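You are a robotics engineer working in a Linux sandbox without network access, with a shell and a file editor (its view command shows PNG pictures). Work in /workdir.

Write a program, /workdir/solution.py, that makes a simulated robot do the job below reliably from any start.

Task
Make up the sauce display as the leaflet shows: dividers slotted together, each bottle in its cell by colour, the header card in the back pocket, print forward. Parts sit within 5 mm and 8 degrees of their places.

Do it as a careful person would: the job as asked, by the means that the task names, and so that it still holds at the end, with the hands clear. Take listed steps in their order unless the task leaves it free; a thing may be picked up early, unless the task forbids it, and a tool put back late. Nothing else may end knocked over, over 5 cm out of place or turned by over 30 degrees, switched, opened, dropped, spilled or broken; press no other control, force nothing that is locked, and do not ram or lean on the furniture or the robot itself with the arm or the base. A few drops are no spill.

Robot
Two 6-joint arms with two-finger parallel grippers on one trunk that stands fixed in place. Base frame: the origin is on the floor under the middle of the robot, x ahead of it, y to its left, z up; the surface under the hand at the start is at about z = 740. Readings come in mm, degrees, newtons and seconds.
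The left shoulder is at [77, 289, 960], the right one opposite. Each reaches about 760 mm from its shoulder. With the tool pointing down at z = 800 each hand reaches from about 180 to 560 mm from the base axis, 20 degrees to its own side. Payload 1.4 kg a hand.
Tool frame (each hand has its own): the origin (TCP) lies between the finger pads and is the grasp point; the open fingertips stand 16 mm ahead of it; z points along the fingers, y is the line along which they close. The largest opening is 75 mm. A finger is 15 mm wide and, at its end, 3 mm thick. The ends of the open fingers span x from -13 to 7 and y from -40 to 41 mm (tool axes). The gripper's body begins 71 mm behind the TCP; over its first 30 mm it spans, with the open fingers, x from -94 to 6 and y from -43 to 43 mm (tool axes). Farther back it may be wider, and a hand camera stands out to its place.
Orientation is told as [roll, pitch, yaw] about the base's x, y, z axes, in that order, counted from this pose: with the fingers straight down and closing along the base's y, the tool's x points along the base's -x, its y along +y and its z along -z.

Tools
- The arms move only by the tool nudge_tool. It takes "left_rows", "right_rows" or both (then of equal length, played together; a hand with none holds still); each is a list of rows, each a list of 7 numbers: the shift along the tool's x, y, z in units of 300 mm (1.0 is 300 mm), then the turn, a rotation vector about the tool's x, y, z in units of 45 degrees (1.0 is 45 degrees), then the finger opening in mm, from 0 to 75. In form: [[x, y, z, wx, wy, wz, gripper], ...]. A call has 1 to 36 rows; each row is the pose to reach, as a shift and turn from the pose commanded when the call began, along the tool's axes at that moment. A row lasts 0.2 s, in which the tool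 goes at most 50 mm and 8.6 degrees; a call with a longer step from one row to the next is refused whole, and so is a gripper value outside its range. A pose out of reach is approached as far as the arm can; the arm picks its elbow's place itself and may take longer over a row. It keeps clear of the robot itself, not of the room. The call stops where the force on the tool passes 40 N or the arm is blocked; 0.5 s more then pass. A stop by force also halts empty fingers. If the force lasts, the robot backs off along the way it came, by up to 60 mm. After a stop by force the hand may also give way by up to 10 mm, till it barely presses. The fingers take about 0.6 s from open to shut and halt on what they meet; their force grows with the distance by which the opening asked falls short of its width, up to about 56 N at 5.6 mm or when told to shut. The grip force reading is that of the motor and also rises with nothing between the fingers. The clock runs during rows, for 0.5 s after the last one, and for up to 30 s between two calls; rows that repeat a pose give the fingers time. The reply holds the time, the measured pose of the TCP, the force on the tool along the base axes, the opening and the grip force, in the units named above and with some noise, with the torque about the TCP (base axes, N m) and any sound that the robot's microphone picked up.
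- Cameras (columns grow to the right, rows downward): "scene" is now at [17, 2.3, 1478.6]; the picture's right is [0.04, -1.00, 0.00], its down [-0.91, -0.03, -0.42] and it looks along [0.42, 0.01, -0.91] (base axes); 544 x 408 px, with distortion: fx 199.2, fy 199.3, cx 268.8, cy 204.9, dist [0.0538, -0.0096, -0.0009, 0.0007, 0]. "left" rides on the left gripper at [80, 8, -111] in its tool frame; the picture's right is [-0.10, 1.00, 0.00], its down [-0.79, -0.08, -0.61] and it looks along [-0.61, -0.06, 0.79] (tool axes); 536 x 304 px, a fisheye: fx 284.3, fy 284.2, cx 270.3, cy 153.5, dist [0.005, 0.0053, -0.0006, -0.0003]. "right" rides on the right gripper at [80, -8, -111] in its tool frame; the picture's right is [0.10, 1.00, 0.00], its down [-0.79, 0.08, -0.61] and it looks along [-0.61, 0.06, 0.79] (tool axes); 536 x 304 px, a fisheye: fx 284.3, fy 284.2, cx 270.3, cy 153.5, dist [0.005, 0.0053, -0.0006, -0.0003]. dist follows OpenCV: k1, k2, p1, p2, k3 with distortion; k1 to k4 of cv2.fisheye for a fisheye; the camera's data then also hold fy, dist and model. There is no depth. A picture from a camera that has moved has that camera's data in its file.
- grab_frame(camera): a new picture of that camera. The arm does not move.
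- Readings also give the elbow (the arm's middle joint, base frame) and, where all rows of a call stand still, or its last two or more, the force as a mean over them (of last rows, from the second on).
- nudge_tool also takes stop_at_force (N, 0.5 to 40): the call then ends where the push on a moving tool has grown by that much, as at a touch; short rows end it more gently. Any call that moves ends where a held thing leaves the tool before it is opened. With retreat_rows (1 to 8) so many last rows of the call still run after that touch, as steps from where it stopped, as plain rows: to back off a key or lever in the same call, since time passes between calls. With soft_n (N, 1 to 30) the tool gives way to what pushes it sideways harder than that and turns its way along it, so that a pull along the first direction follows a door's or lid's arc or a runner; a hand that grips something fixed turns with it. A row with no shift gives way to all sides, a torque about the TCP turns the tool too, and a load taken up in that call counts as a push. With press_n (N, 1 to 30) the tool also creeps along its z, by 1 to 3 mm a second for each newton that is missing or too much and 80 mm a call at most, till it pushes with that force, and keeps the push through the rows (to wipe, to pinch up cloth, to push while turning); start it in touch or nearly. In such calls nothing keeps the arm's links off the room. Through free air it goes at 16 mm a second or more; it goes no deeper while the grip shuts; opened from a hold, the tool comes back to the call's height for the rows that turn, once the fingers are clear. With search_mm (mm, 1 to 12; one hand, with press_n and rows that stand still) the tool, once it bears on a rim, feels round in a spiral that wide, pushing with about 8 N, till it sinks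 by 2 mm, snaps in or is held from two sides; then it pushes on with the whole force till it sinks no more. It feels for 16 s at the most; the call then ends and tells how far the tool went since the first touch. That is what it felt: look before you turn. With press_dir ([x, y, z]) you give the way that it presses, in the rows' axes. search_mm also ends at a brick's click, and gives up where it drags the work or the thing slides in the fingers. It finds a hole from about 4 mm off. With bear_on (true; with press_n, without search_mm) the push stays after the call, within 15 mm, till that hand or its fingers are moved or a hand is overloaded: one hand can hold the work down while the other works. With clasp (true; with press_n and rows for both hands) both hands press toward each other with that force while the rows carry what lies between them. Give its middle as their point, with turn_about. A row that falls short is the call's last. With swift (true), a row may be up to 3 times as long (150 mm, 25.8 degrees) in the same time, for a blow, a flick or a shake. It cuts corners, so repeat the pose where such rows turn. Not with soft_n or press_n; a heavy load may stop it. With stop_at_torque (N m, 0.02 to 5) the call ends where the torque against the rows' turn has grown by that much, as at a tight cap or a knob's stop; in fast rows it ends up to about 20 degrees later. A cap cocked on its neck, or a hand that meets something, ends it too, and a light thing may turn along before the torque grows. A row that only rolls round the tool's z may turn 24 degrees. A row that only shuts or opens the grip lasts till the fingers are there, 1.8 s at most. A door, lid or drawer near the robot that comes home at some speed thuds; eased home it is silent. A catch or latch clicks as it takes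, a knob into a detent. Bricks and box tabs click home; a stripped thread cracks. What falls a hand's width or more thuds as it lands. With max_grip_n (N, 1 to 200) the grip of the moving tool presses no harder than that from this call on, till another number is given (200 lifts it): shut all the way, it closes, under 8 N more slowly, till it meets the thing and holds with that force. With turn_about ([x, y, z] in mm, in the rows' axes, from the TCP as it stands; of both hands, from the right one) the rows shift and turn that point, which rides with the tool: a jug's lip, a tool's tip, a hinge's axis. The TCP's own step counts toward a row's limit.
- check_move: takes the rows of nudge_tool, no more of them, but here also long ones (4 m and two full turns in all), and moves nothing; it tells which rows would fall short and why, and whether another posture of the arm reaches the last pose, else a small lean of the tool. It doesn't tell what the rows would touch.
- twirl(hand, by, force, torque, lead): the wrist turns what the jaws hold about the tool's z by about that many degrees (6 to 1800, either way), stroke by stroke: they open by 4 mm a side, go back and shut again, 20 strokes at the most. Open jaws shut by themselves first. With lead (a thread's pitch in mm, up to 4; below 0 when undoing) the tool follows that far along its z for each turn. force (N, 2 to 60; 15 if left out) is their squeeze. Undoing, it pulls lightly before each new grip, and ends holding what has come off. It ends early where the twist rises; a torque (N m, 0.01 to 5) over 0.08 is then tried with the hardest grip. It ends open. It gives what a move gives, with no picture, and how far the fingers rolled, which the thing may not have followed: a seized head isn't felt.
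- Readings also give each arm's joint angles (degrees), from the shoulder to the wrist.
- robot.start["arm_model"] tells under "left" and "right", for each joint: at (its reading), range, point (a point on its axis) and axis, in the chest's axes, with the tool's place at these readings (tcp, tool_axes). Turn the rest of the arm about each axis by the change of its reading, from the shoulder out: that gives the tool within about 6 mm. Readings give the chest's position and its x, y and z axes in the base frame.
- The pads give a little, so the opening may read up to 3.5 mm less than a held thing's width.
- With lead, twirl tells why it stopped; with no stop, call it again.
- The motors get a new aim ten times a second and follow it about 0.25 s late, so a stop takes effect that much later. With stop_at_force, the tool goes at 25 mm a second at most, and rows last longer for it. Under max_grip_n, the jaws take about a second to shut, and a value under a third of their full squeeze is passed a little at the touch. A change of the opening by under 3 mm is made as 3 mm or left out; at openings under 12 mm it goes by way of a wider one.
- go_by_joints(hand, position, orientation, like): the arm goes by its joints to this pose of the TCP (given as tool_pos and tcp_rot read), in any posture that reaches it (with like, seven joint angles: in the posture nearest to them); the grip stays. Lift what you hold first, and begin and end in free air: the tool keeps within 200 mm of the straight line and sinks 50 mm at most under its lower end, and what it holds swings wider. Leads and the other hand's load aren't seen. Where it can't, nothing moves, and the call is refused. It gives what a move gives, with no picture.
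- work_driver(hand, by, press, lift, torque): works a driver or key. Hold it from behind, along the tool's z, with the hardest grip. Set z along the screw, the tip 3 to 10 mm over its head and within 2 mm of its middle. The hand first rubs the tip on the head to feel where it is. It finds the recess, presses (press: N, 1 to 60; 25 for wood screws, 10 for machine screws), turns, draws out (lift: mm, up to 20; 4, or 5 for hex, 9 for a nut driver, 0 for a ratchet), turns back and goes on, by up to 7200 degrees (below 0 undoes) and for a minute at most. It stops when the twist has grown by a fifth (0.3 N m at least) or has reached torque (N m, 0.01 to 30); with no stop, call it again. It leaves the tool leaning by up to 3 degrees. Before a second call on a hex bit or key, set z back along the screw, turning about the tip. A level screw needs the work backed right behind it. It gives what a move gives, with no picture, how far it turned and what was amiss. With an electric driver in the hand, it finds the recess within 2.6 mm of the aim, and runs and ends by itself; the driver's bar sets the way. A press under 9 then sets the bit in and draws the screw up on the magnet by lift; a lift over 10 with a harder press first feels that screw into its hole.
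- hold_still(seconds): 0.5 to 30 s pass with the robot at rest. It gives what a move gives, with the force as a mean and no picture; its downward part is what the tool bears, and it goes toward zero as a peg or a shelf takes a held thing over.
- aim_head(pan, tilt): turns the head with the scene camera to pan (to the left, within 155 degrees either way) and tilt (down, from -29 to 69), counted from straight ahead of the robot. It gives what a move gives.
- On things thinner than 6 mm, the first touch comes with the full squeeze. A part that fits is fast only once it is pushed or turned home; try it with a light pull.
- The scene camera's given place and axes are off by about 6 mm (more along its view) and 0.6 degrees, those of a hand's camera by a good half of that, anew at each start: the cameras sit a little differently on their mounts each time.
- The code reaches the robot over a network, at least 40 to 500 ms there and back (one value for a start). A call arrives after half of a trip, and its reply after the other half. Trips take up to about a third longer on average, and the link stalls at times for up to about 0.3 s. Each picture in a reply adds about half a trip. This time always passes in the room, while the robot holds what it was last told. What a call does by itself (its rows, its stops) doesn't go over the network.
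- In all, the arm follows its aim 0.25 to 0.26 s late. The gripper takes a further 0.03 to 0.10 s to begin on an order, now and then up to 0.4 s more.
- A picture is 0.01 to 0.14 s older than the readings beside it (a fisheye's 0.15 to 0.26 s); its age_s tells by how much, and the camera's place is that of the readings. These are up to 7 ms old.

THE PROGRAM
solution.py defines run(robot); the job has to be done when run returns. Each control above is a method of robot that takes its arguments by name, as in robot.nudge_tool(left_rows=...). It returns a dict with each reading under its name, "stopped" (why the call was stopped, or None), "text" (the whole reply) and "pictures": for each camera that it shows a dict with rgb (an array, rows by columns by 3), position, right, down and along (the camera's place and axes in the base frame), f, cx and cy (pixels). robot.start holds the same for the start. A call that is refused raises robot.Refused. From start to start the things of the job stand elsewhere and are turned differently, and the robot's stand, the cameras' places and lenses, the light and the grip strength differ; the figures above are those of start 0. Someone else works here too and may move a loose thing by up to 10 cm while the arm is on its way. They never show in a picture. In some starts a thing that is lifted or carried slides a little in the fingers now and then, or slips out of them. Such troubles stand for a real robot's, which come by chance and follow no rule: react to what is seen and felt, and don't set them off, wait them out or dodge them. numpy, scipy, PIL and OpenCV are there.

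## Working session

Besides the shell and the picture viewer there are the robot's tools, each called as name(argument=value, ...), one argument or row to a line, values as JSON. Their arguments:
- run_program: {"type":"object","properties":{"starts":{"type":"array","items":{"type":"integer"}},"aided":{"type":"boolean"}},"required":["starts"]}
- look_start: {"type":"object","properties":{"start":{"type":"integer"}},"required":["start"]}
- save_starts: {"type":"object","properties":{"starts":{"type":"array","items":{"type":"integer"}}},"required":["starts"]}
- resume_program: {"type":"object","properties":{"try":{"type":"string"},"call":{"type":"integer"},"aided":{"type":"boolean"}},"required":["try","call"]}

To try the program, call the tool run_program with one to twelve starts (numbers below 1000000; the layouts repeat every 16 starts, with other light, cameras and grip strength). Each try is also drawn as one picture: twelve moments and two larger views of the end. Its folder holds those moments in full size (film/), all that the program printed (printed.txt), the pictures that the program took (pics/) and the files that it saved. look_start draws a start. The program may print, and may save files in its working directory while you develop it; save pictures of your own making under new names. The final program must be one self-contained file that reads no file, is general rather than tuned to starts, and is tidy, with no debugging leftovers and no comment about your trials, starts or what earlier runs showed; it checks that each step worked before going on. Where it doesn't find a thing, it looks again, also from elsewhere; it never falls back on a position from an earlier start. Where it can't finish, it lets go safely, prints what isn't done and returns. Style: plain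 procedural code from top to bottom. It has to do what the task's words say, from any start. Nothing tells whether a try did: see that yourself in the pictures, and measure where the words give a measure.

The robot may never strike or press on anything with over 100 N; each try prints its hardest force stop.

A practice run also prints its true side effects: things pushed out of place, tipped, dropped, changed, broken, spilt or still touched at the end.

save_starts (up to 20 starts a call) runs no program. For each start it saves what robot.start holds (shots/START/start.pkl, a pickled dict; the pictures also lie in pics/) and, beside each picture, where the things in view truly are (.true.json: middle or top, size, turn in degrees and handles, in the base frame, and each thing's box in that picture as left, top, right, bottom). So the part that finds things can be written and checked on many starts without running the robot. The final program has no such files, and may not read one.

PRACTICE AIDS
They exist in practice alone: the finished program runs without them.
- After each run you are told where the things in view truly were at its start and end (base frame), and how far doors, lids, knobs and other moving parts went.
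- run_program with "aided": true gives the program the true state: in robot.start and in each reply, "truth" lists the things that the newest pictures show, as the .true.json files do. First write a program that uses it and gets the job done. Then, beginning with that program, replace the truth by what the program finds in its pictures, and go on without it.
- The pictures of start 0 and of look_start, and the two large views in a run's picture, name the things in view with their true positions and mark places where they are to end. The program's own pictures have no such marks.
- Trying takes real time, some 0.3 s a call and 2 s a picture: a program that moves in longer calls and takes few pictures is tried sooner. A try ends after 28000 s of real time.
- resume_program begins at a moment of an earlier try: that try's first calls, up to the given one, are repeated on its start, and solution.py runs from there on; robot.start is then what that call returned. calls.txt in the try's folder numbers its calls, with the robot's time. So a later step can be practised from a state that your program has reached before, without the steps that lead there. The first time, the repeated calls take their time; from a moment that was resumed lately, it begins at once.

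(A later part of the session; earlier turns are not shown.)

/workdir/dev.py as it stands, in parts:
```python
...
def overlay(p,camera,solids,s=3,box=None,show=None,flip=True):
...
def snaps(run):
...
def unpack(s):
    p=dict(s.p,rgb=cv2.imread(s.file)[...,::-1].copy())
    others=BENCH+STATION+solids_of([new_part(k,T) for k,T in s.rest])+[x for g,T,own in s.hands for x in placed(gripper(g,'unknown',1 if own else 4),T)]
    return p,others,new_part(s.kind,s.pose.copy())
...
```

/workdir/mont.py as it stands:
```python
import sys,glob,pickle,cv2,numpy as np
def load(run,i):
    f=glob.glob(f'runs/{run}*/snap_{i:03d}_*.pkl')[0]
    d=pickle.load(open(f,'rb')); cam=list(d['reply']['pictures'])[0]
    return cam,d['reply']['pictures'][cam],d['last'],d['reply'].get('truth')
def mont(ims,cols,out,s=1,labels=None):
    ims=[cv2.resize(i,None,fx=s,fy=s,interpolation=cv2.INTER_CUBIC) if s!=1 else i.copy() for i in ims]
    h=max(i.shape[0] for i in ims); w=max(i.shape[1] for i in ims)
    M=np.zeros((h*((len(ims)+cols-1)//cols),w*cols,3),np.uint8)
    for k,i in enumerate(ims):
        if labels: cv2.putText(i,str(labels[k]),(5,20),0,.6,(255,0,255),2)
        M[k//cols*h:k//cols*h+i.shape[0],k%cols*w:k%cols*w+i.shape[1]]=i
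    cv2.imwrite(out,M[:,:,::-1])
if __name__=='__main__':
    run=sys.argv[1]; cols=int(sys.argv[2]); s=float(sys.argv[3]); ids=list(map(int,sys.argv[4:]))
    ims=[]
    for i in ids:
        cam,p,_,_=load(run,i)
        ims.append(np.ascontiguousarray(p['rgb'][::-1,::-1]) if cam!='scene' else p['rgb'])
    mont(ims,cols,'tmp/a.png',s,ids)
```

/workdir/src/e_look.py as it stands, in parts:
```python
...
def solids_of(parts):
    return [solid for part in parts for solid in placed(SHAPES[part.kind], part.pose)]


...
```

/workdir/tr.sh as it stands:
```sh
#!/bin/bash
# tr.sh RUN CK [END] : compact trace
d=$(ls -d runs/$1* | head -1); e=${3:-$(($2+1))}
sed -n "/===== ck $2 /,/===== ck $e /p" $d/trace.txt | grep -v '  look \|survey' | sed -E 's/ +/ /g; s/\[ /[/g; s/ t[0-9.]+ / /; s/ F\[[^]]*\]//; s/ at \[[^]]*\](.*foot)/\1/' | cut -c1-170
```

```bash
cd /workdir; for s in 32 34 37; do echo ==== $s; ./tr.sh 014_start$s 1 | sed -n '1,/TROUBLE/p' | tail -n +2 | cut -c1-150| awk 'NR<=30 || /TROUBLE|part /' | head -48; done
```

```text
==== 32
[31] L n3 at [-264.8 524.1 281.1] lag [0.1 0.5 0.4 -0.2 -0. -0.1] gap 39.9 
[32] R n3 at [-260.1 -518.7 278.4] lag [0.5 -1. 0.3 0.1 -0.2 -0.1] gap 39.9 
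[33] plan header card right cost 1.68 hold [0. -80. 157.] tilt 65 angle 0 skew 8 part [125. 0. 6.] seat [51.2 0. 9.5]
[33] -- watch
[34] L n20 at [-28.7 193. 296.1] lag [0.9 -1.6 0.1 -0.1 0. -0.1] gap 74.9 
[34] -- take
[35] R n26 at [118. -136.1 188.4] lag [0.6 2.2 -0. 0.3 -0.3 0.4] gap 50.0 
[36] part header card R106/0.75 foot [124.8 0.2 5.9] up [0.2 -0.1] yaw 90 est-true [0.2 0.1 0.4] tilt 0 yaw -90.0
[37] R n4 at [122.9 -109.6 181.7] lag [0.2 1.6 -4.7 0. 0.5 -0. ] gap 50.0 
[38] part header card R107/0.77 foot [125. 0.2 5.9] up [0.1 -0.1] yaw 90 est-true [0.2 0.1 0.4] tilt 0 yaw -90.0
[39] R n4 at [125.5 -92.8 167.9] lag [-0.5 2.1 -3.8 -0.3 0.5 -0.1] gap 50.0 
[40] R n3 at [123.6 -85. 162.5] lag [1.7 1.8 -0.8 -0.2 -0.3 -0.2] gap 50.0 
[41] R n3 at [127.7 -79.3 163.7] lag [0.6 1.2 -1.7 -0.1 -0.2 0. ] gap 50.0 
[42] R n2 at [126.4 -79. 160.2] lag [1.9 0.9 1.8 -0.1 -0.4 -0. ] gap 7.3 
[43] R n9 at [122.4 -74.1 215.2] lag [4.3 -4.6 25.5 1.6 -1.5 -1.1] gap 5.2 
[44] R n2 lag [5.1 -4.9 24.3 1.7 -1.1 -1.4] gap 4.5 foot [127.2 0.4 59.8]
[46] part header card R32/0.12 L162/0.53 R32/0.16 L144/0.60 R35/0.57 L143/0.63 R35/0.54 L143/0.64 R35/0.60 L143/0.63 foot [134.2 -17.5 41.6] up [-1.4 
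[47] R n5 lag [-2.2 -7.6 34.8 2.8 -0. -1.5] gap 3.1 foot [136.1 -17.2 62. ]
[47] -- set_in
[48] R n8 lag [-2.9 0.5 1.1 0.7 0.5 0.4] gap 2.4 foot [53.5 -2.5 93.6]
[48] -- lower
[50] part header card R32/0.38 L172/0.68 R33/0.33 L175/0.68 R34/0.82 L174/0.63 R41/0.90 L177/0.48 R45/0.98 L179/0.64 foot [42.5 -6.7 74.2] up [3.5 2.2
[51] R n4 lag [-0.3 -0.4 4. 0.7 -0.5 0.1] gap 2.4 foot [42.5 0.9 69.4]
[53] part header card R49/0.96 L182/0.60 R49/0.96 L183/0.62 R54/0.83 L189/0.47 R60/0.82 L190/0.52 R66/0.65 L192/0.40 foot [42.9 0.8 69.7] up [0.8 0.3]
[54] R n4 lag [0.4 0.2 0.6 0.4 -0.2 0. ] gap 2.4 foot [51.8 0.4 68. ]
[55] R n3 lag [0.2 0.3 -1.8 0.3 0.1 -0. ] gap 2.4 foot [54.2 0.6 65.5]
[56] R n3 lag [0.2 1. -0.4 0.4 -0. 0.1] gap 2.4 foot [54. -0.4 59.1]
[57] R n3 lag [0.3 0.9 -2.5 0.2 0.3 -0.1] gap 2.4 foot [53.5 0.8 56. ]
[58] R n3 lag [-0.1 1. -2.8 0. 0.1 -0. ] gap 2.4 foot [51.9 0.4 51. ]
[59] R n3 lag [-0.5 0.5 -3. -0.1 0.3 -0. ] gap 2.4 foot [52. 1.1 46. ]
[65] part header card R49/0.86 L174/0.64 R49/0.86 L174/0.67 R53/0.87 L178/0.75 foot [48.2 -4.3 85.5] up [0.4 0.8] yaw 90 est-true [0.9 -1.1 -30. ] til
[68] part header card R53/0.89 L185/0.57 R52/0.88 L185/0.55 R58/0.84 L185/0.57 R65/0.69 L191/0.71 foot [47.6 -3.8 64.9] up [0.3 0.9] yaw 90 est-true [
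[84] part header card R109/0.48 L168/0.12 foot [53.5 8. 9.9] up [-0.8 -1.6] yaw 91 est-true [2.3 13.4 -22.6] tilt 12 yaw -90.0
[84] TROUBLE the part does not stand in its place
==== 34
[31] L n3 at [-312.7 478.3 281.9] lag [0.2 0.2 -0.4 0. 0.4 -0.1] gap 40.1 
[32] R n3 at [-312.2 -574.5 281.7] lag [0.4 -0.5 -0.5 0.2 -0.1 0. ] gap 40.1 
[33] plan header card right cost 2.52 hold [0. -80. 157.] tilt 72 angle 0 skew 16 part [125. 0. 6.] seat [51.2 0. 9.5]
[33] -- watch
[34] L n20 at [-27.7 190. 299.9] lag [0.7 -1. -0.3 -0.2 -0.2 -0. ] gap 75.0 
[34] -- take
[35] R n28 at [112. -136.6 184.5] lag [-0.1 1.4 -3. 0.2 -0.1 0.3] gap 50.0 
[36] part header card R105/0.89 foot [124.7 2.6 5.8] up [0.1 0. ] yaw 90 est-true [-0.1 2.6 0.3] tilt 0 yaw -90.0
[37] R n4 at [116.6 -108.6 172.1] lag [2. 1.4 -1.9 -0.1 0.1 0.1] gap 50.0 
[38] part header card R109/0.88 foot [124.6 2.3 5.7] up [0.3 0.1] yaw 90 est-true [0.1 2.5 0.2] tilt 0 yaw -90.0
[39] R n4 at [126.4 -90.5 168.9] lag [-0.3 1.7 -3.7 -0.2 0.7 -0.3] gap 50.0 
[40] R n3 at [125.9 -82.4 165.1] lag [0.1 1. -4.1 -0.2 0.6 -0.3] gap 50.0 
[41] R n3 at [127. -78.2 160.7] lag [1. 1.5 -2. -0.3 0.2 -0.5] gap 50.0 
[42] R n2 at [126. -76.7 159.8] lag [2. -0. -1. -0.2 -0.2 -0.6] gap 14.4 
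[43] R n9 at [118.9 -72.8 219.9] lag [7.2 -3.5 20.3 0.9 -2.2 -1.5] gap 11.2 
[44] R n2 lag [7.3 -3.6 20.1 0.9 -1.9 -1.7] gap 11.0 foot [130.1 1.6 64.1]
[46] part header card R43/0.19 L182/0.18 R43/0.19 L163/0.42 R42/0.21 L156/0.42 R47/0.30 L156/0.46 R54/0.33 L160/0.44 foot [126. -17.7 40.8] up [3.8 7.
[47] R n6 lag [-4.5 -7.9 42.2 1.9 0.3 -1.5] gap 9.7 foot [128.2 -15.9 57. ]
[47] -- set_in
[48] TROUBLE the right arm stopped: stopped in row 7 (right hand): the force on the tool passed its limit at 40 N (the readings are from after the sto
==== 37
[30] L n3 at [-306.9 524.2 279.5] lag [-1.5 -0.3 1.4 -0. 0.2 0. ] gap 40.0 
[31] R n3 at [-321.2 -541. 285.3] lag [-0.6 -0.9 -0.3 -0.2 0.3 -0.2] gap 40.0 
[32] plan header card left cost 2.54 hold [0. 80. 157.] tilt 72 angle 0 skew 16 part [125. 0. 6.] seat [51.2 0. 9.5]
[32] -- watch
[33] R n21 at [-32.8 -191.5 296.8] lag [1.8 1.4 -0.6 0.1 -0.3 0. ] gap 75.0 
[33] -- take
[34] L n26 at [111.4 136.3 184.2] lag [0.5 -1.1 -2.8 -0.2 -0.1 -0.6] gap 49.9 
[35] part header card L103/0.83 foot [125.1 -0.6 5.8] up [-0. -0.1] yaw 90 est-true [0. -0.7 0.3] tilt 0 yaw -90.0
[36] L n4 at [119.1 109.6 175. ] lag [0. -0.3 -4.4 0.1 0.4 0. ] gap 49.9 
[37] part header card L105/0.83 foot [124.9 -1.3 5.7] up [0.1 -0.1] yaw 90 est-true [0.1 -1.4 0.2] tilt 0 yaw -90.0
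[38] L n4 at [122.7 91.9 165.1] lag [1.4 -0.9 -2.1 0.3 -0.1 0.2] gap 49.9 
[39] L n3 at [127.4 85.3 163.9] lag [0.3 -2. -1.2 -0.1 -0. -0.1] gap 49.9 
[40] L n3 at [128.2 78.3 165.4] lag [-0.1 -1.6 -3.8 0.1 0.4 -0.2] gap 49.9 
[41] L n2 at [125.5 76.9 162.2] lag [2.6 -0.1 -0.3 0.4 0.3 1.3] gap 13.3 
[42] L n9 at [122.9 74.7 227.2] lag [3.2 1.7 15.3 -0.6 -1.3 0.3] gap 11.8 
[43] L n2 lag [6.8 2.1 14.7 -0.6 -0.7 1.8] gap 9.9 foot [134.9 -0.4 70.7]
[45] part header card L42/0.12 R180/0.30 L41/0.12 R181/0.38 L54/0.20 R157/0.99 foot [127.1 14.1 49.7] up [-2.3 -8.8] yaw 91 est-true [2.3 1.9 -2. ] ti
[46] L n6 lag [5. 7.7 42.1 -2.1 -2.4 1.4] gap 8.6 foot [113.8 12.5 59.8]
[46] -- set_in
[47] TROUBLE the left arm stopped: stopped in row 8 (left hand): the force on the tool passed its limit at 44 N (the readings are from after the stop)
```

```bash
cd /workdir; sed -n '/^\[44\]/,/^\[85\]/p' runs/014_start32/trace.txt | grep -v '  look' | sed -E 's/ +/ /g; s/\[ /[/g; s/ t[0-9.]+ / /; s/ at \[[^]]*\](.*foot)/\1/; s/header card//' | cut -c1-210; tail -22 dev.py
```

```text
[44] R n2 lag [5.1 -4.9 24.3 1.7 -1.1 -1.4] F[1.5 0.2 -3.3] gap 4.5 foot [127.2 0.4 59.8]
[46] part  R32/0.12 L162/0.53 R32/0.16 L144/0.60 R35/0.57 L143/0.63 R35/0.54 L143/0.64 R35/0.60 L143/0.63 foot [134.2 -17.5 41.6] up [-1.4 6.1] yaw 83 est-true [10. -7.6 -8.4] tilt 6 yaw -91.0
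[47] R n5 lag [-2.2 -7.6 34.8 2.8 -0. -1.5] F[-8.5 1.7 -11.1] gap 3.1 foot [136.1 -17.2 62. ]
[47] -- set_in
[48] R n8 lag [-2.9 0.5 1.1 0.7 0.5 0.4] F[3.6 -0.4 0.9] gap 2.4 foot [53.5 -2.5 93.6]
[48] -- lower
[50] part  R32/0.38 L172/0.68 R33/0.33 L175/0.68 R34/0.82 L174/0.63 R41/0.90 L177/0.48 R45/0.98 L179/0.64 foot [42.5 -6.7 74.2] up [3.5 2.2] yaw 90 est-true [0.2 -2.1 -23.6] tilt 4 yaw -90.0
[51] R n4 lag [-0.3 -0.4 4. 0.7 -0.5 0.1] F[1. 0.2 -0.1] gap 2.4 foot [42.5 0.9 69.4]
[53] part  R49/0.96 L182/0.60 R49/0.96 L183/0.62 R54/0.83 L189/0.47 R60/0.82 L190/0.52 R66/0.65 L192/0.40 foot [42.9 0.8 69.7] up [0.8 0.3] yaw 90 est-true [2.2 -1.7 -24.9] tilt 1 yaw -90.0
[54] R n4 lag [0.4 0.2 0.6 0.4 -0.2 0. ] F[0.8 -0.5 0.2] gap 2.4 foot [51.8 0.4 68. ]
[55] R n3 lag [0.2 0.3 -1.8 0.3 0.1 -0. ] F[0.5 0.4 0.2] gap 2.4 foot [54.2 0.6 65.5]
[56] R n3 lag [0.2 1. -0.4 0.4 -0. 0.1] F[-4.3 0.4 0.4] gap 2.4 foot [54. -0.4 59.1]
[57] R n3 lag [0.3 0.9 -2.5 0.2 0.3 -0.1] F[-0.5 0.2 -0.7] gap 2.4 foot [53.5 0.8 56. ]
[58] R n3 lag [-0.1 1. -2.8 0. 0.1 -0. ] F[0.7 -0.6 0.6] gap 2.4 foot [51.9 0.4 51. ]
[59] R n3 lag [-0.5 0.5 -3. -0.1 0.3 -0. ] F[0. 0.4 0.7] gap 2.4 foot [52. 1.1 46. ]
[60] R n3 lag [-1.1 -0.1 -6.5 -0.3 0.7 -0.1] F[0.3 -0.3 1.7] gap 2.4 foot [53.9 2.6 44.6]
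[61] R n4 lag [-2.4 -0.4 -14.2 -1. 1.3 -0.2] F[0.1 -0.8 4. ] gap 2.4 foot [57.2 5.1 44.8]
[62] R n9 lag [-0.3 0.7 4.9 0.2 -0.8 0. ] F[-0.4 1.5 -1.5] gap 2.4 foot [55.2 4.2 105.3]
[63] R n3 lag [-0.7 1.3 3.3 0.1 -0.3 0.2] F[1.4 0.4 -0.3] gap 2.4 foot [48.5 -1.7 92. ]
[63] -- lower
[65] part  R49/0.86 L174/0.64 R49/0.86 L174/0.67 R53/0.87 L178/0.75 foot [48.2 -4.3 85.5] up [0.4 0.8] yaw 90 est-true [0.9 -1.1 -30. ] tilt 1 yaw -91.0
[66] R n3 lag [-0.6 2.3 4.9 0.7 -0.6 0.3] F[2.5 -0.5 0.6] gap 2.4 foot [47.9 -2.9 77.7]
[68] part  R53/0.89 L185/0.57 R52/0.88 L185/0.55 R58/0.84 L185/0.57 R65/0.69 L191/0.71 foot [47.6 -3.8 64.9] up [0.3 0.9] yaw 90 est-true [0.2 -1.3 -43.6] tilt 1 yaw -91.0
[69] R n4 lag [-0.3 1.4 0. 0.5 0.1 0.2] F[1.1 0.3 0.6] gap 2.4 foot [55.3 1.5 64.5]
[70] R n3 lag [-0.3 1.5 -0.1 0.5 0.1 0.3] F[-4. 0.4 -0.8] gap 2.4 foot [55.5 1.4 59.4]
[71] R n3 lag [-0. 0.3 -1.2 0.2 0.4 0.4] F[5.1 -1.3 1.4] gap 2.4 foot [53.6 2.3 55.3]
[72] R n3 lag [-0.1 0.8 0.3 0.2 0.1 0.4] F[1. 0.2 0.4] gap 2.4 foot [51.5 2. 48.8]
[73] R n3 lag [0.4 0.9 0.9 0.2 -0. 0.4] F[1.5 -0.1 0.3] gap 2.4 foot [50.2 1.9 43.2]
[74] R n4 lag [0.2 1.2 -1. 0.2 0.2 0.5] F[-0.1 -0.3 -0.3] gap 2.4 foot [51.1 1.5 36.5]
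[75] R n4 lag [1.4 0.6 -0.5 0.3 -0.3 0.2] F[-1.3 -0.6 -1.2] gap 2.4 foot [48. 1.6 27.3]
[76] R n4 lag [-0. 1.3 -1.6 0.3 -0.2 0.2] F[0.2 0.6 0.1] gap 2.4 foot [49.6 1. 19.7]
[77] R n4 lag [-0.9 0.9 -4.8 0.2 0.2 0.1] F[0.9 -1.1 1.4] gap 2.4 foot [51.7 1.9 14.3]
[78] R n3 lag [-1.1 0.3 -9.6 -0.2 0.3 0.1] F[1.6 0.5 2.8] gap 2.4 foot [52.5 3.9 14.6]
[79] R n3 lag [-0.5 -0.7 -9.7 -0.8 0.7 -0.3] F[-0.1 -0.1 2.2] gap 2.4 foot [52.9 7. 11.1]
[80] R n3 lag [-0.4 -1.1 -12. -0.9 0.9 -0.3] F[0. -0.6 1.6] gap 2.4 foot [53.2 7.7 9.9]
[80] -- let_go
[81] R n2 at [47.8 -74.9 203.2] lag [0.4 -0.5 -6.1 -0.6 0.3 -0.2] F[-0.5 -0.8 1.2] gap 24.5 
[82] R n7 at [47.9 -76. 243.6] lag [-0.1 1.3 4.4 0.2 -0.5 0.2] F[-3.3 0.8 -2.1] gap 24.5 
[84] part  R109/0.48 L168/0.12 foot [53.5 8. 9.9] up [-0.8 -1.6] yaw 91 est-true [2.3 13.4 -22.6] tilt 12 yaw -90.0
[84] TROUBLE the part does not stand in its place
[87] TRUTH l[-130,0,40]y-90 s[95,250,40]y0 s[95,195,40]y0 s[95,-195,40]y0 s[95,-250,40]y0 h[50,-8,125]t12y-90 r[-169,321,56] r[-12,165,56] g[-135,227,56] g[39,392,56] y[-105,-342,56] y[3,279,56] g[-11,-191,56] 
[87] -- look_round
[88] L n7 at [9.7 161.7 188.9] lag [-0.6 -0.7 -3.2 0.3 0.5 0. ] F[2.7 -0.4 1.8] gap 74.9 
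[89] part  NO L145/0.13 foot [53.5 8. 9.9] up [-0.8 -1.6] yaw 91 est-true [2.3 13.4 -22.6] tilt 12 yaw -90.0
[90] L n5 at [9.2 161.2 260.9] lag [-0. -0.3 5.1 -0.1 -0.3 -0. ] F[0.1 0.6 -1.1] gap 74.9 
[91] part  NO L160/0.13 foot [53.5 8. 9.9] up [-0.8 -1.6] yaw 91 est-true [2.3 13.4 -22.6] tilt 12 yaw -90.0
[92] L n23 at [-264.1 524.6 280.5] lag [-1.4 -0.7 0.5 -0.3 -0.1 -0.2] F[0.6 -0.3 0.9] gap 74.9 
[93] R n6 at [-0.7 -83.4 312.2] lag [-1.1 -0.5 1.9 0.1 -0.1 0. ] F[5.6 -1.3 2. ] gap 74.9 
[94] R n20 at [9.6 -143.9 215.5] lag [-0.3 0.6 1.3 -0. -0.3 -0.3] F[-0.4 0.7 -0.3] gap 74.9 
[95] R n4 at [9.4 -144. 190.9] lag [-0.1 0.6 -4.1 -0.2 0.2 -0.2] F[-0.1 0.4 1.3] gap 74.9 
[96] part  NO R133/0.13 foot [53.5 8. 9.9] up [-0.8 -1.6] yaw 91 est-true [2.3 13.4 -22.6] tilt 12 yaw -90.0
[97] R n5 at [-21.8 -181.1 215.6] lag [-1.3 -0.8 1.4 -0.1 0.1 0. ] F[1.4 1.1 0.3] gap 74.9 
[98] part  NO R133/0.12 foot [53.5 8. 9.9] up [-0.8 -1.6] yaw 91 est-true [2.3 13.4 -22.6] tilt 12 yaw -90.0
[99] R n21 at [-259.2 -519.1 278. ] lag [-0.1 1. 1.4 -0. -0.2 -0.1] F[0.2 -1. -0.1] gap 74.9 
[100] L n3 at [-264.5 524.4 280.3] lag [-1. -0.5 0.7 -0.2 -0. -0.1] F[0.6 0.2 0.6] gap 74.9 
[101] R n3 at [-259.2 -519.1 278. ] lag [-0.1 1. 1.4 -0. -0.2 -0.1] F[0.6 0. 0. ] gap 74.9 
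[102] survey r[-169. 321.] r[-107. -215.] r[-21. -328.] r[-12. 165.] g[-11. -191.] y[-104. -342.] y[2. 279.] g[36. 390.] g[-136. 226.] g[102. -393.]
[102] TROUBLE no such part is to be seen
[105] TRUTH l[-130,0,40]y-90 s[95,250,40]y0 s[95,195,40]y0 s[95,-195,40]y0 s[95,-250,40]y0 h[50,-8,125]t12y-90 r[-169,321,56] r[-12,165,56] g[-135,227,56] g[39,392,56] y[-105,-342,56] y[3,279,56] g[-11,-191,56]
[105] -- look_round
[106] L n25 at [32.1 123.4 243. ] lag [0.4 -0.9 -0.7 -0.1 0. 0. ] F[-6.2 2.5 -2.8] gap 74.9 
[107] part  NO L151/0.15 foot [53.5 8. 9.9] up [-0.8 -1.6] yaw 91 est-true [2.3 13.4 -22.6] tilt 12 yaw -90.0
[108] L n8 at [3.7 258.3 250.4] lag [-2.4 0.9 1.7 -0.2 -0.1 -0.1] F[1.8 -1.1 1.4] gap 74.9 
[109] part  NO L152/0.14 foot [53.5 8. 9.9] up [-0.8 -1.6] yaw 91 est-true [2.3 13.4 -22.6] tilt 12 yaw -90.0
[110] L n18 at [-263.2 523.6 280.2] lag [-1.7 0. 1. 0.2 0.3 0.2] F[0.3 -0.1 0. ] gap 74.9 
[111] R n25 at [30.9 -122.8 242.8] lag [1.8 2. 0.1 0.3 -0.3 0. ] F[-1.3 -0.7 -0.5] gap 74.9 
[112] part  NO R151/0.19 foot [53.5 8. 9.9] up [-0.8 -1.6] yaw 91 est-true [2.3 13.4 -22.6] tilt 12 yaw -90.0
[113] R n6 at [24.8 -203.2 214.6] lag [1.6 -0.1 2.5 0.3 -0.4 0.3] F[5. 0.8 1.2] gap 74.9 
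[114] part  NO R109/0.33 foot [53.5 8. 9.9] up [-0.8 -1.6] yaw 91 est-true [2.3 13.4 -22.6] tilt 12 yaw -90.0
[115] R n21 at [-257.9 -519. 278.5] lag [-1. 0.9 0.4 0.2 0.1 -0.2] F[1.2 -1.7 0.5] gap 74.9 
[115] -- look_round
[116] L n26 at [79.1 154.4 187.8] lag [1.6 -1. -1.5 -0. -0.2 0.1] F[-1.7 1. 0.2] gap 74.9 
[117] part  NO L175/0.06 foot [125. 0.2 5.9] up [0.1 -0.1] yaw 90 est-true [75.2 8.1 -26.6] tilt 12 yaw -90.0
[118] L n6 at [100. 204.2 217.6] lag [0.7 0.7 -1.4 -0.2 0.3 -0.3] F[-2.4 -0.2 -0.5] gap 74.9 
[119] part  NO L158/0.01 foot [125. 0.2 5.9] up [0.1 -0.1] yaw 90 est-true [75.2 8.1 -26.6] tilt 12 yaw -90.0
[120] L n24 at [-263.9 524. 280.3] lag [-1.1 -0.4 0.9 -0.1 0.2 0.1] F[1.8 1.6 1. ] gap 74.9 
[121] R n26 at [78.9 -153.9 187.8] lag [1.8 2.8 -0.9 -0. -0.2 0.1] F[-2.5 -1.6 -0.4] gap 74.9 
[122] part  NO R175/0.02 foot [125. 0.2 5.9] up [0.1 -0.1] yaw 90 est-true [75.2 8.1 -26.6] tilt 12 yaw -90.0
[123] R n6 at [15.7 -162. 222.5] lag [-13.6 -1.3 -6.4 -1. 3. 0.6] F[3.6 0.1 1.6] gap 74.9 
[124] part  NO R193/0.04 foot [125. 0.2 5.9] up [0.1 -0.1] yaw 90 est-true [94.2 9.1 -40.6] tilt 16 yaw -88.0
[125] R n24 at [-258.5 -518.6 279. ] lag [-0.4 0.5 0. 0.2 -0.2 0.2] F[1.1 0.2 -0.1] gap 74.9 
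[126] L n3 at [-264.3 523.9 280.2] lag [-0.7 -0.3 1. -0. 0.1 0.1] F[0.8 0.7 1.2] gap 74.9 
[127] R n3 at [-258.5 -518.6 279. ] lag [-0.4 0.5 0. 0.2 -0.2 0.2] F[1. 0.3 -0.2] gap 74.9 
[132] survey r[-169. 321.] r[-107. -215.] r[-20. -328.] r[-12. 165.] g[-11. -191.] y[-104. -341.] y[3. 280.] g[102. -394.] g[-135. 226.] g[36. 390.]
[132] TROUBLE no such part is to be seen
[135] TRUTH l[-130,0,40]y-90 s[95,250,40]y0 s[95,195,40]y0 s[95,-195,40]y0 s[95,-250,40]y0 h[33,-10,139]t16y-88 r[-169,321,56] r[-12,165,56] g[-135,227,56] g[39,392,56] y[-105,-342,56] y[3,279,56] g[-11,-191,56
[135] -- look_round
[136] L n26 at [78.7 154.9 187. ] lag [2. -1.6 -0.7 -0.1 -0.3 0.1] F[-1.8 0.8 -0.1] gap 74.9 
[137] part  NO L173/0.04 foot [125. 0.2 5.9] up [0.1 -0.1] yaw 90 est-true [92.2 10.1 -40.6] tilt 16 yaw -88.0
[138] L n6 at [100.3 204. 216.5] lag [0.4 1. -0.3 -0.3 0.3 -0.4] F[-2.1 0.4 -1.2] gap 74.9 
[139] part  NO L157/0.01 foot [125. 0.2 5.9] up [0.1 -0.1] yaw 90 est-true [92.2 10.1 -40.6] tilt 16 yaw -88.0
[140] L n24 at [-262.8 524.3 280.1] lag [-2.2 -0.7 1.1 0.1 0.3 0. ] F[2.6 0.9 2.5] gap 74.9 
[141] R n26 at [79.7 -152.8 190.1] lag [1. 1.6 -3.3 -0. 0.4 -0. ] F[-1.2 -1.5 -0.7] gap 74.9 
[142] part  NO R171/0.05 foot [125. 0.2 5.9] up [0.1 -0.1] yaw 90 est-true [92.2 10.1 -40.6] tilt 16 yaw -88.0
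[143] R n6 at [4.8 -163.2 217.9] lag [-2.7 -0.1 -1.2 -0.3 0.3 -0.1] F[3. 0.9 2.1] gap 74.9 
[144] part  NO R185/0.02 foot [125. 0.2 5.9] up [0.1 -0.1] yaw 90 est-true [105.2 10.1 -48.6] tilt 21 yaw -87.0
[145] R n23 at [-258.8 -519.3 278.7] lag [-0.1 1.2 0.3 0.1 -0.2 0.1] F[0.4 -1.2 0.6] gap 74.9 
[146] L n3 at [-263.1 524.2 279.9] lag [-1.9 -0.6 1.3 0.1 0.2 -0.1] F[0.7 -0.3 1. ] gap 74.9 
[147] R n3 at [-258.8 -519.3 278.7] lag [-0.1 1.2 0.3 0.1 -0.2 0.1] F[-0.2 -1.4 1.2] gap 74.9 
[148] survey r[-169. 321.] r[-107. -215.] r[-20. -328.] r[-12. 165.] g[-11. -191.] y[-104. -341.] y[3. 280.] g[102. -394.] g[-135. 226.] g[36. 391.]
[148] TROUBLE no such part is to be seen
[151] TRUTH l[-130,0,40]y-90 s[95,250,40]y0 s[95,195,40]y0 s[95,-195,40]y0 s[95,-250,40]y0 h[25,-11,144]t19y-88 r[-169,321,56] r[-12,165,56] g[-135,227,56] g[39,392,56] y[-105,-342,56] y[3,279,56] g[-11,-191,56
[151] -- look_round
[152] L n26 at [79.2 155. 187.6] lag [1.5 -1.7 -1.3 -0.1 -0.3 0.2] F[-2.3 0.8 -0.4] gap 74.9 
[153] part  NO L175/0.02 foot [125. 0.2 5.9] up [0.1 -0.1] yaw 90 est-true [100.2 11.1 -45.6] tilt 19 yaw -88.0
[154] L n6 at [100.3 203.8 217.2] lag [0.4 1.2 -1. -0.2 0.4 -0.3] F[1.1 -0.4 0.3] gap 74.9 
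[155] part  NO L157/0.00 foot [125. 0.2 5.9] up [0.1 -0.1] yaw 90 est-true [100.2 11.1 -45.6] tilt 19 yaw -88.0
[156] L n24 at [-263.3 524.4 280.3] lag [-1.6 -0.8 0.9 0.1 0.3 -0.2] F[0.8 0.1 0.8] gap 74.9 
[157] R n26 at [78.7 -152.7 187.5] lag [2.1 1.5 -0.5 0.2 -0.2 0. ] F[-1.8 -1. 0.2] gap 74.9 
[158] part  NO R174/0.08 foot [125. 0.2 5.9] up [0.1 -0.1] yaw 90 est-true [100.2 11.1 -45.6] tilt 19 yaw -88.0
[159] R n6 at [5.4 -162.1 216.9] lag [-3.3 -1.3 -0.2 -0.2 0.3 -0.3] F[2. 0.8 1.2] gap 74.9 
[160] part  NO R185/0.04 foot [125. 0.2 5.9] up [0.1 -0.1] yaw 90 est-true [105.2 12.1 -47.6] tilt 21 yaw -88.0
[161] R n23 at [-258.7 -519.6 278.8] lag [-0.2 1.5 0.2 0.3 -0.1 -0.1] F[1.5 -1.2 1.7] gap 74.9 
[162] L n3 at [-263.6 524.4 280.4] lag [-1.3 -0.8 0.8 0.1 0.3 -0.2] F[-0.1 0. -0.3] gap 74.9 
[163] R n3 at [-258.8 -519.6 278.7] lag [-0.1 1.5 0.3 0.2 -0.2 -0.1] F[0.6 -0.2 0.7] gap 74.9 
[164] survey r[-169. 321.] r[-107. -215.] r[-21. -328.] r[-12. 165.] g[-12. -191.] g[102. -394.] y[-104. -341.] y[3. 280.] g[-135. 226.] g[37. 391.]
[164] TROUBLE no such part is to be seen
[167] TRUTH l[-130,0,40]y-90 s[95,250,40]y0 s[95,195,40]y0 s[95,-195,40]y0 s[95,-250,40]y0 h[21,-12,146]t20y-88 r[-169,321,56] r[-12,165,56] g[-135,227,56] g[39,392,56] y[-105,-342,56] y[3,279,56] g[-11,-191,56
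[167] -- look_round
[168] L n26 at [78.9 155. 186.9] lag [1.8 -1.6 -0.6 0. -0.3 -0.3] F[-2.3 0.5 -0.6] gap 74.9 
[169] part  NO L175/0.01 foot [125. 0.2 5.9] up [0.1 -0.1] yaw 90 est-true [104.2 12.1 -47.6] tilt 20 yaw -88.0
[170] L n6 at [100.2 204.4 216.9] lag [0.5 0.5 -0.7 -0.2 0. -0.4] F[-4.4 0.6 -1.9] gap 74.9 
[171] part  NO L159/0.01 foot [125. 0.2 5.9] up [0.1 -0.1] yaw 90 est-true [104.2 12.1 -47.6] tilt 20 yaw -88.0
[172] L n24 at [-262.8 524.6 280.2] lag [-2.1 -1. 1. 0.2 0.2 0.2] F[0.3 0.7 0.9] gap 74.9 
[173] R n26 at [78.8 -153.5 188. ] lag [1.9 2.3 -1.1 0.1 -0.2 -0. ] F[-2. -0.8 0.2] gap 74.9 
[174] part  NO R174/0.05 foot [125. 0.2 5.9] up [0.1 -0.1] yaw 90 est-true [104.2 12.1 -47.6] tilt 20 yaw -88.0
[175] R n6 at [4. -163. 216.8] lag [-1.9 -0.3 0. -0.3 0.1 -0. ] F[3.2 0.4 2.1] gap 74.9 
[176] part  NO R184/0.07 foot [125. 0.2 5.9] up [0.1 -0.1] yaw 90 est-true [105.2 12.1 -48.6] tilt 21 yaw -88.0
[177] R n22 at [-258.3 -519.2 278.6] lag [-0.6 1.1 0.3 0.3 -0.1 -0.1] F[1.4 -0.2 0.5] gap 74.9 
[178] L n3 at [-263.2 524.5 280.1] lag [-1.7 -0.9 1.1 0.2 0.2 0.2] F[1. 1.5 0.4] gap 74.9 
[179] R n3 at [-258.3 -519.1 278.6] lag [-0.6 1. 0.3 0.3 -0.1 -0.1] F[0.9 -1.8 0.3] gap 74.9 
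[180] survey r[-169. 321.] r[-107. -215.] r[-20. -328.] r[-12. 165.] g[-11. -191.] g[102. -394.] y[-104. -341.] y[3. 280.] g[-135. 226.] g[37. 391.]
[180] TROUBLE no such part is to be seen
[180] TROUBLE too many mishaps
[180] -- withdraw
[181] L n3 at [-263.2 524.5 280.1] lag [-1.7 -0.9 1.1 0.2 0.2 0.2] F[0.8 1.2 1.4] gap 74.9 
[182] R n3 at [-258.4 -519.1 278.6] lag [-0.5 1. 0.3 0.3 -0.1 -0.1] F[1. -1.2 0. ] gap 74.9 
[185] TRUTH l[-130,0,40]y-90 s[95,250,40]y0 s[95,195,40]y0 s[95,-195,40]y0 s[95,-250,40]y0 h[22,-12,145]t20y-88 r[-169,321,56] r[-12,165,56] g[-135,227,56] g[39,392,56] y[-105,-342,56] y[3,279,56] g[-11,-191,56
[185] end real 323s
        for t in json.load(open(f))['things']: T[t['name'],tuple(t['centre'])]=t
    T=list(T.values()); x,y,_=[t for t in T if t['name']=='long divider'][0]['centre']
    return T,np.array([x+130,y,740.])
def snaps(run):
    d=glob.glob(f'/workdir/runs/{run}*')[0]; S,org=pickle.load(open(d+'/snaps.pkl','rb'))
    try: idx=pickle.load(open(d+'/idx.pkl','rb'))
    except Exception:
        idx={int(cv2.imread(f).sum()):f for f in glob.glob(d+'/pics/*.png')}; pickle.dump(idx,open(d+'/idx.pkl','wb'))
    out=[]
    for n,p,key,cam,kind,pose,rest,hands,a,truth in S:
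        out.append(SimpleNamespace(n=n,p=p,file=idx[key],cam=cam,kind=kind,pose=pose,rest=rest,hands=hands,args=a,truth=truth,org=org,run=run))
    return out
def unpack(s):
    p=dict(s.p,rgb=cv2.imread(s.file)[...,::-1].copy())
    others=BENCH+STATION+solids_of([new_part(k,T) for k,T in s.rest])+[x for g,T,own in s.hands for x in placed(gripper(g,'unknown',1 if own else 4),T)]
    return p,others,new_part(s.kind,s.pose.copy())
def crop(s,part=None,size=360,half=None):
    p,others,pt=unpack(s); pt=part or pt; body=solids_of([pt]); u=project(p,s.cam,edge_points(body)); u=u[u[:,0]>-500]
    c=(u.min(0)+u.max(0))/2; h=half or max(u.max(0)-u.min(0))/2+12; k=size/(2*h)
    im=overlay(p,s.cam,others+body,k,show=body,flip=False)
    im=cv2.getRectSubPix(im,(size,size),tuple(map(float,c*k))); im=np.ascontiguousarray(im[::-1,::-1])
    cv2.putText(im,f'{s.run}:{s.n}',(3,14),0,.5,(255,255,255),1); return im
```

```bash
cd /workdir; cat > t33.py <<'E'
# show header views with overlay at the true pose (approx) : RUN n1 n2 ...
from dev import *
S=snaps(sys.argv[1]); ims=[]
for n in map(int,sys.argv[2:]):
    seen=set()
    for s in S:
        if s.n==n and s.file not in seen:
            seen.add(s.file); p,others,pt=unpack(s); body=solids_of([pt])
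            ims.append(overlay(p,s.cam,others+body,1.6,show=body))
cv2.imwrite('tmp/o.png',np.vstack([np.hstack(ims[i:i+2]) for i in range(0,len(ims)-1,2)])[...,::-1])
E
python3 t33.py 014_start32 50 53
```

```text
(no output)
```

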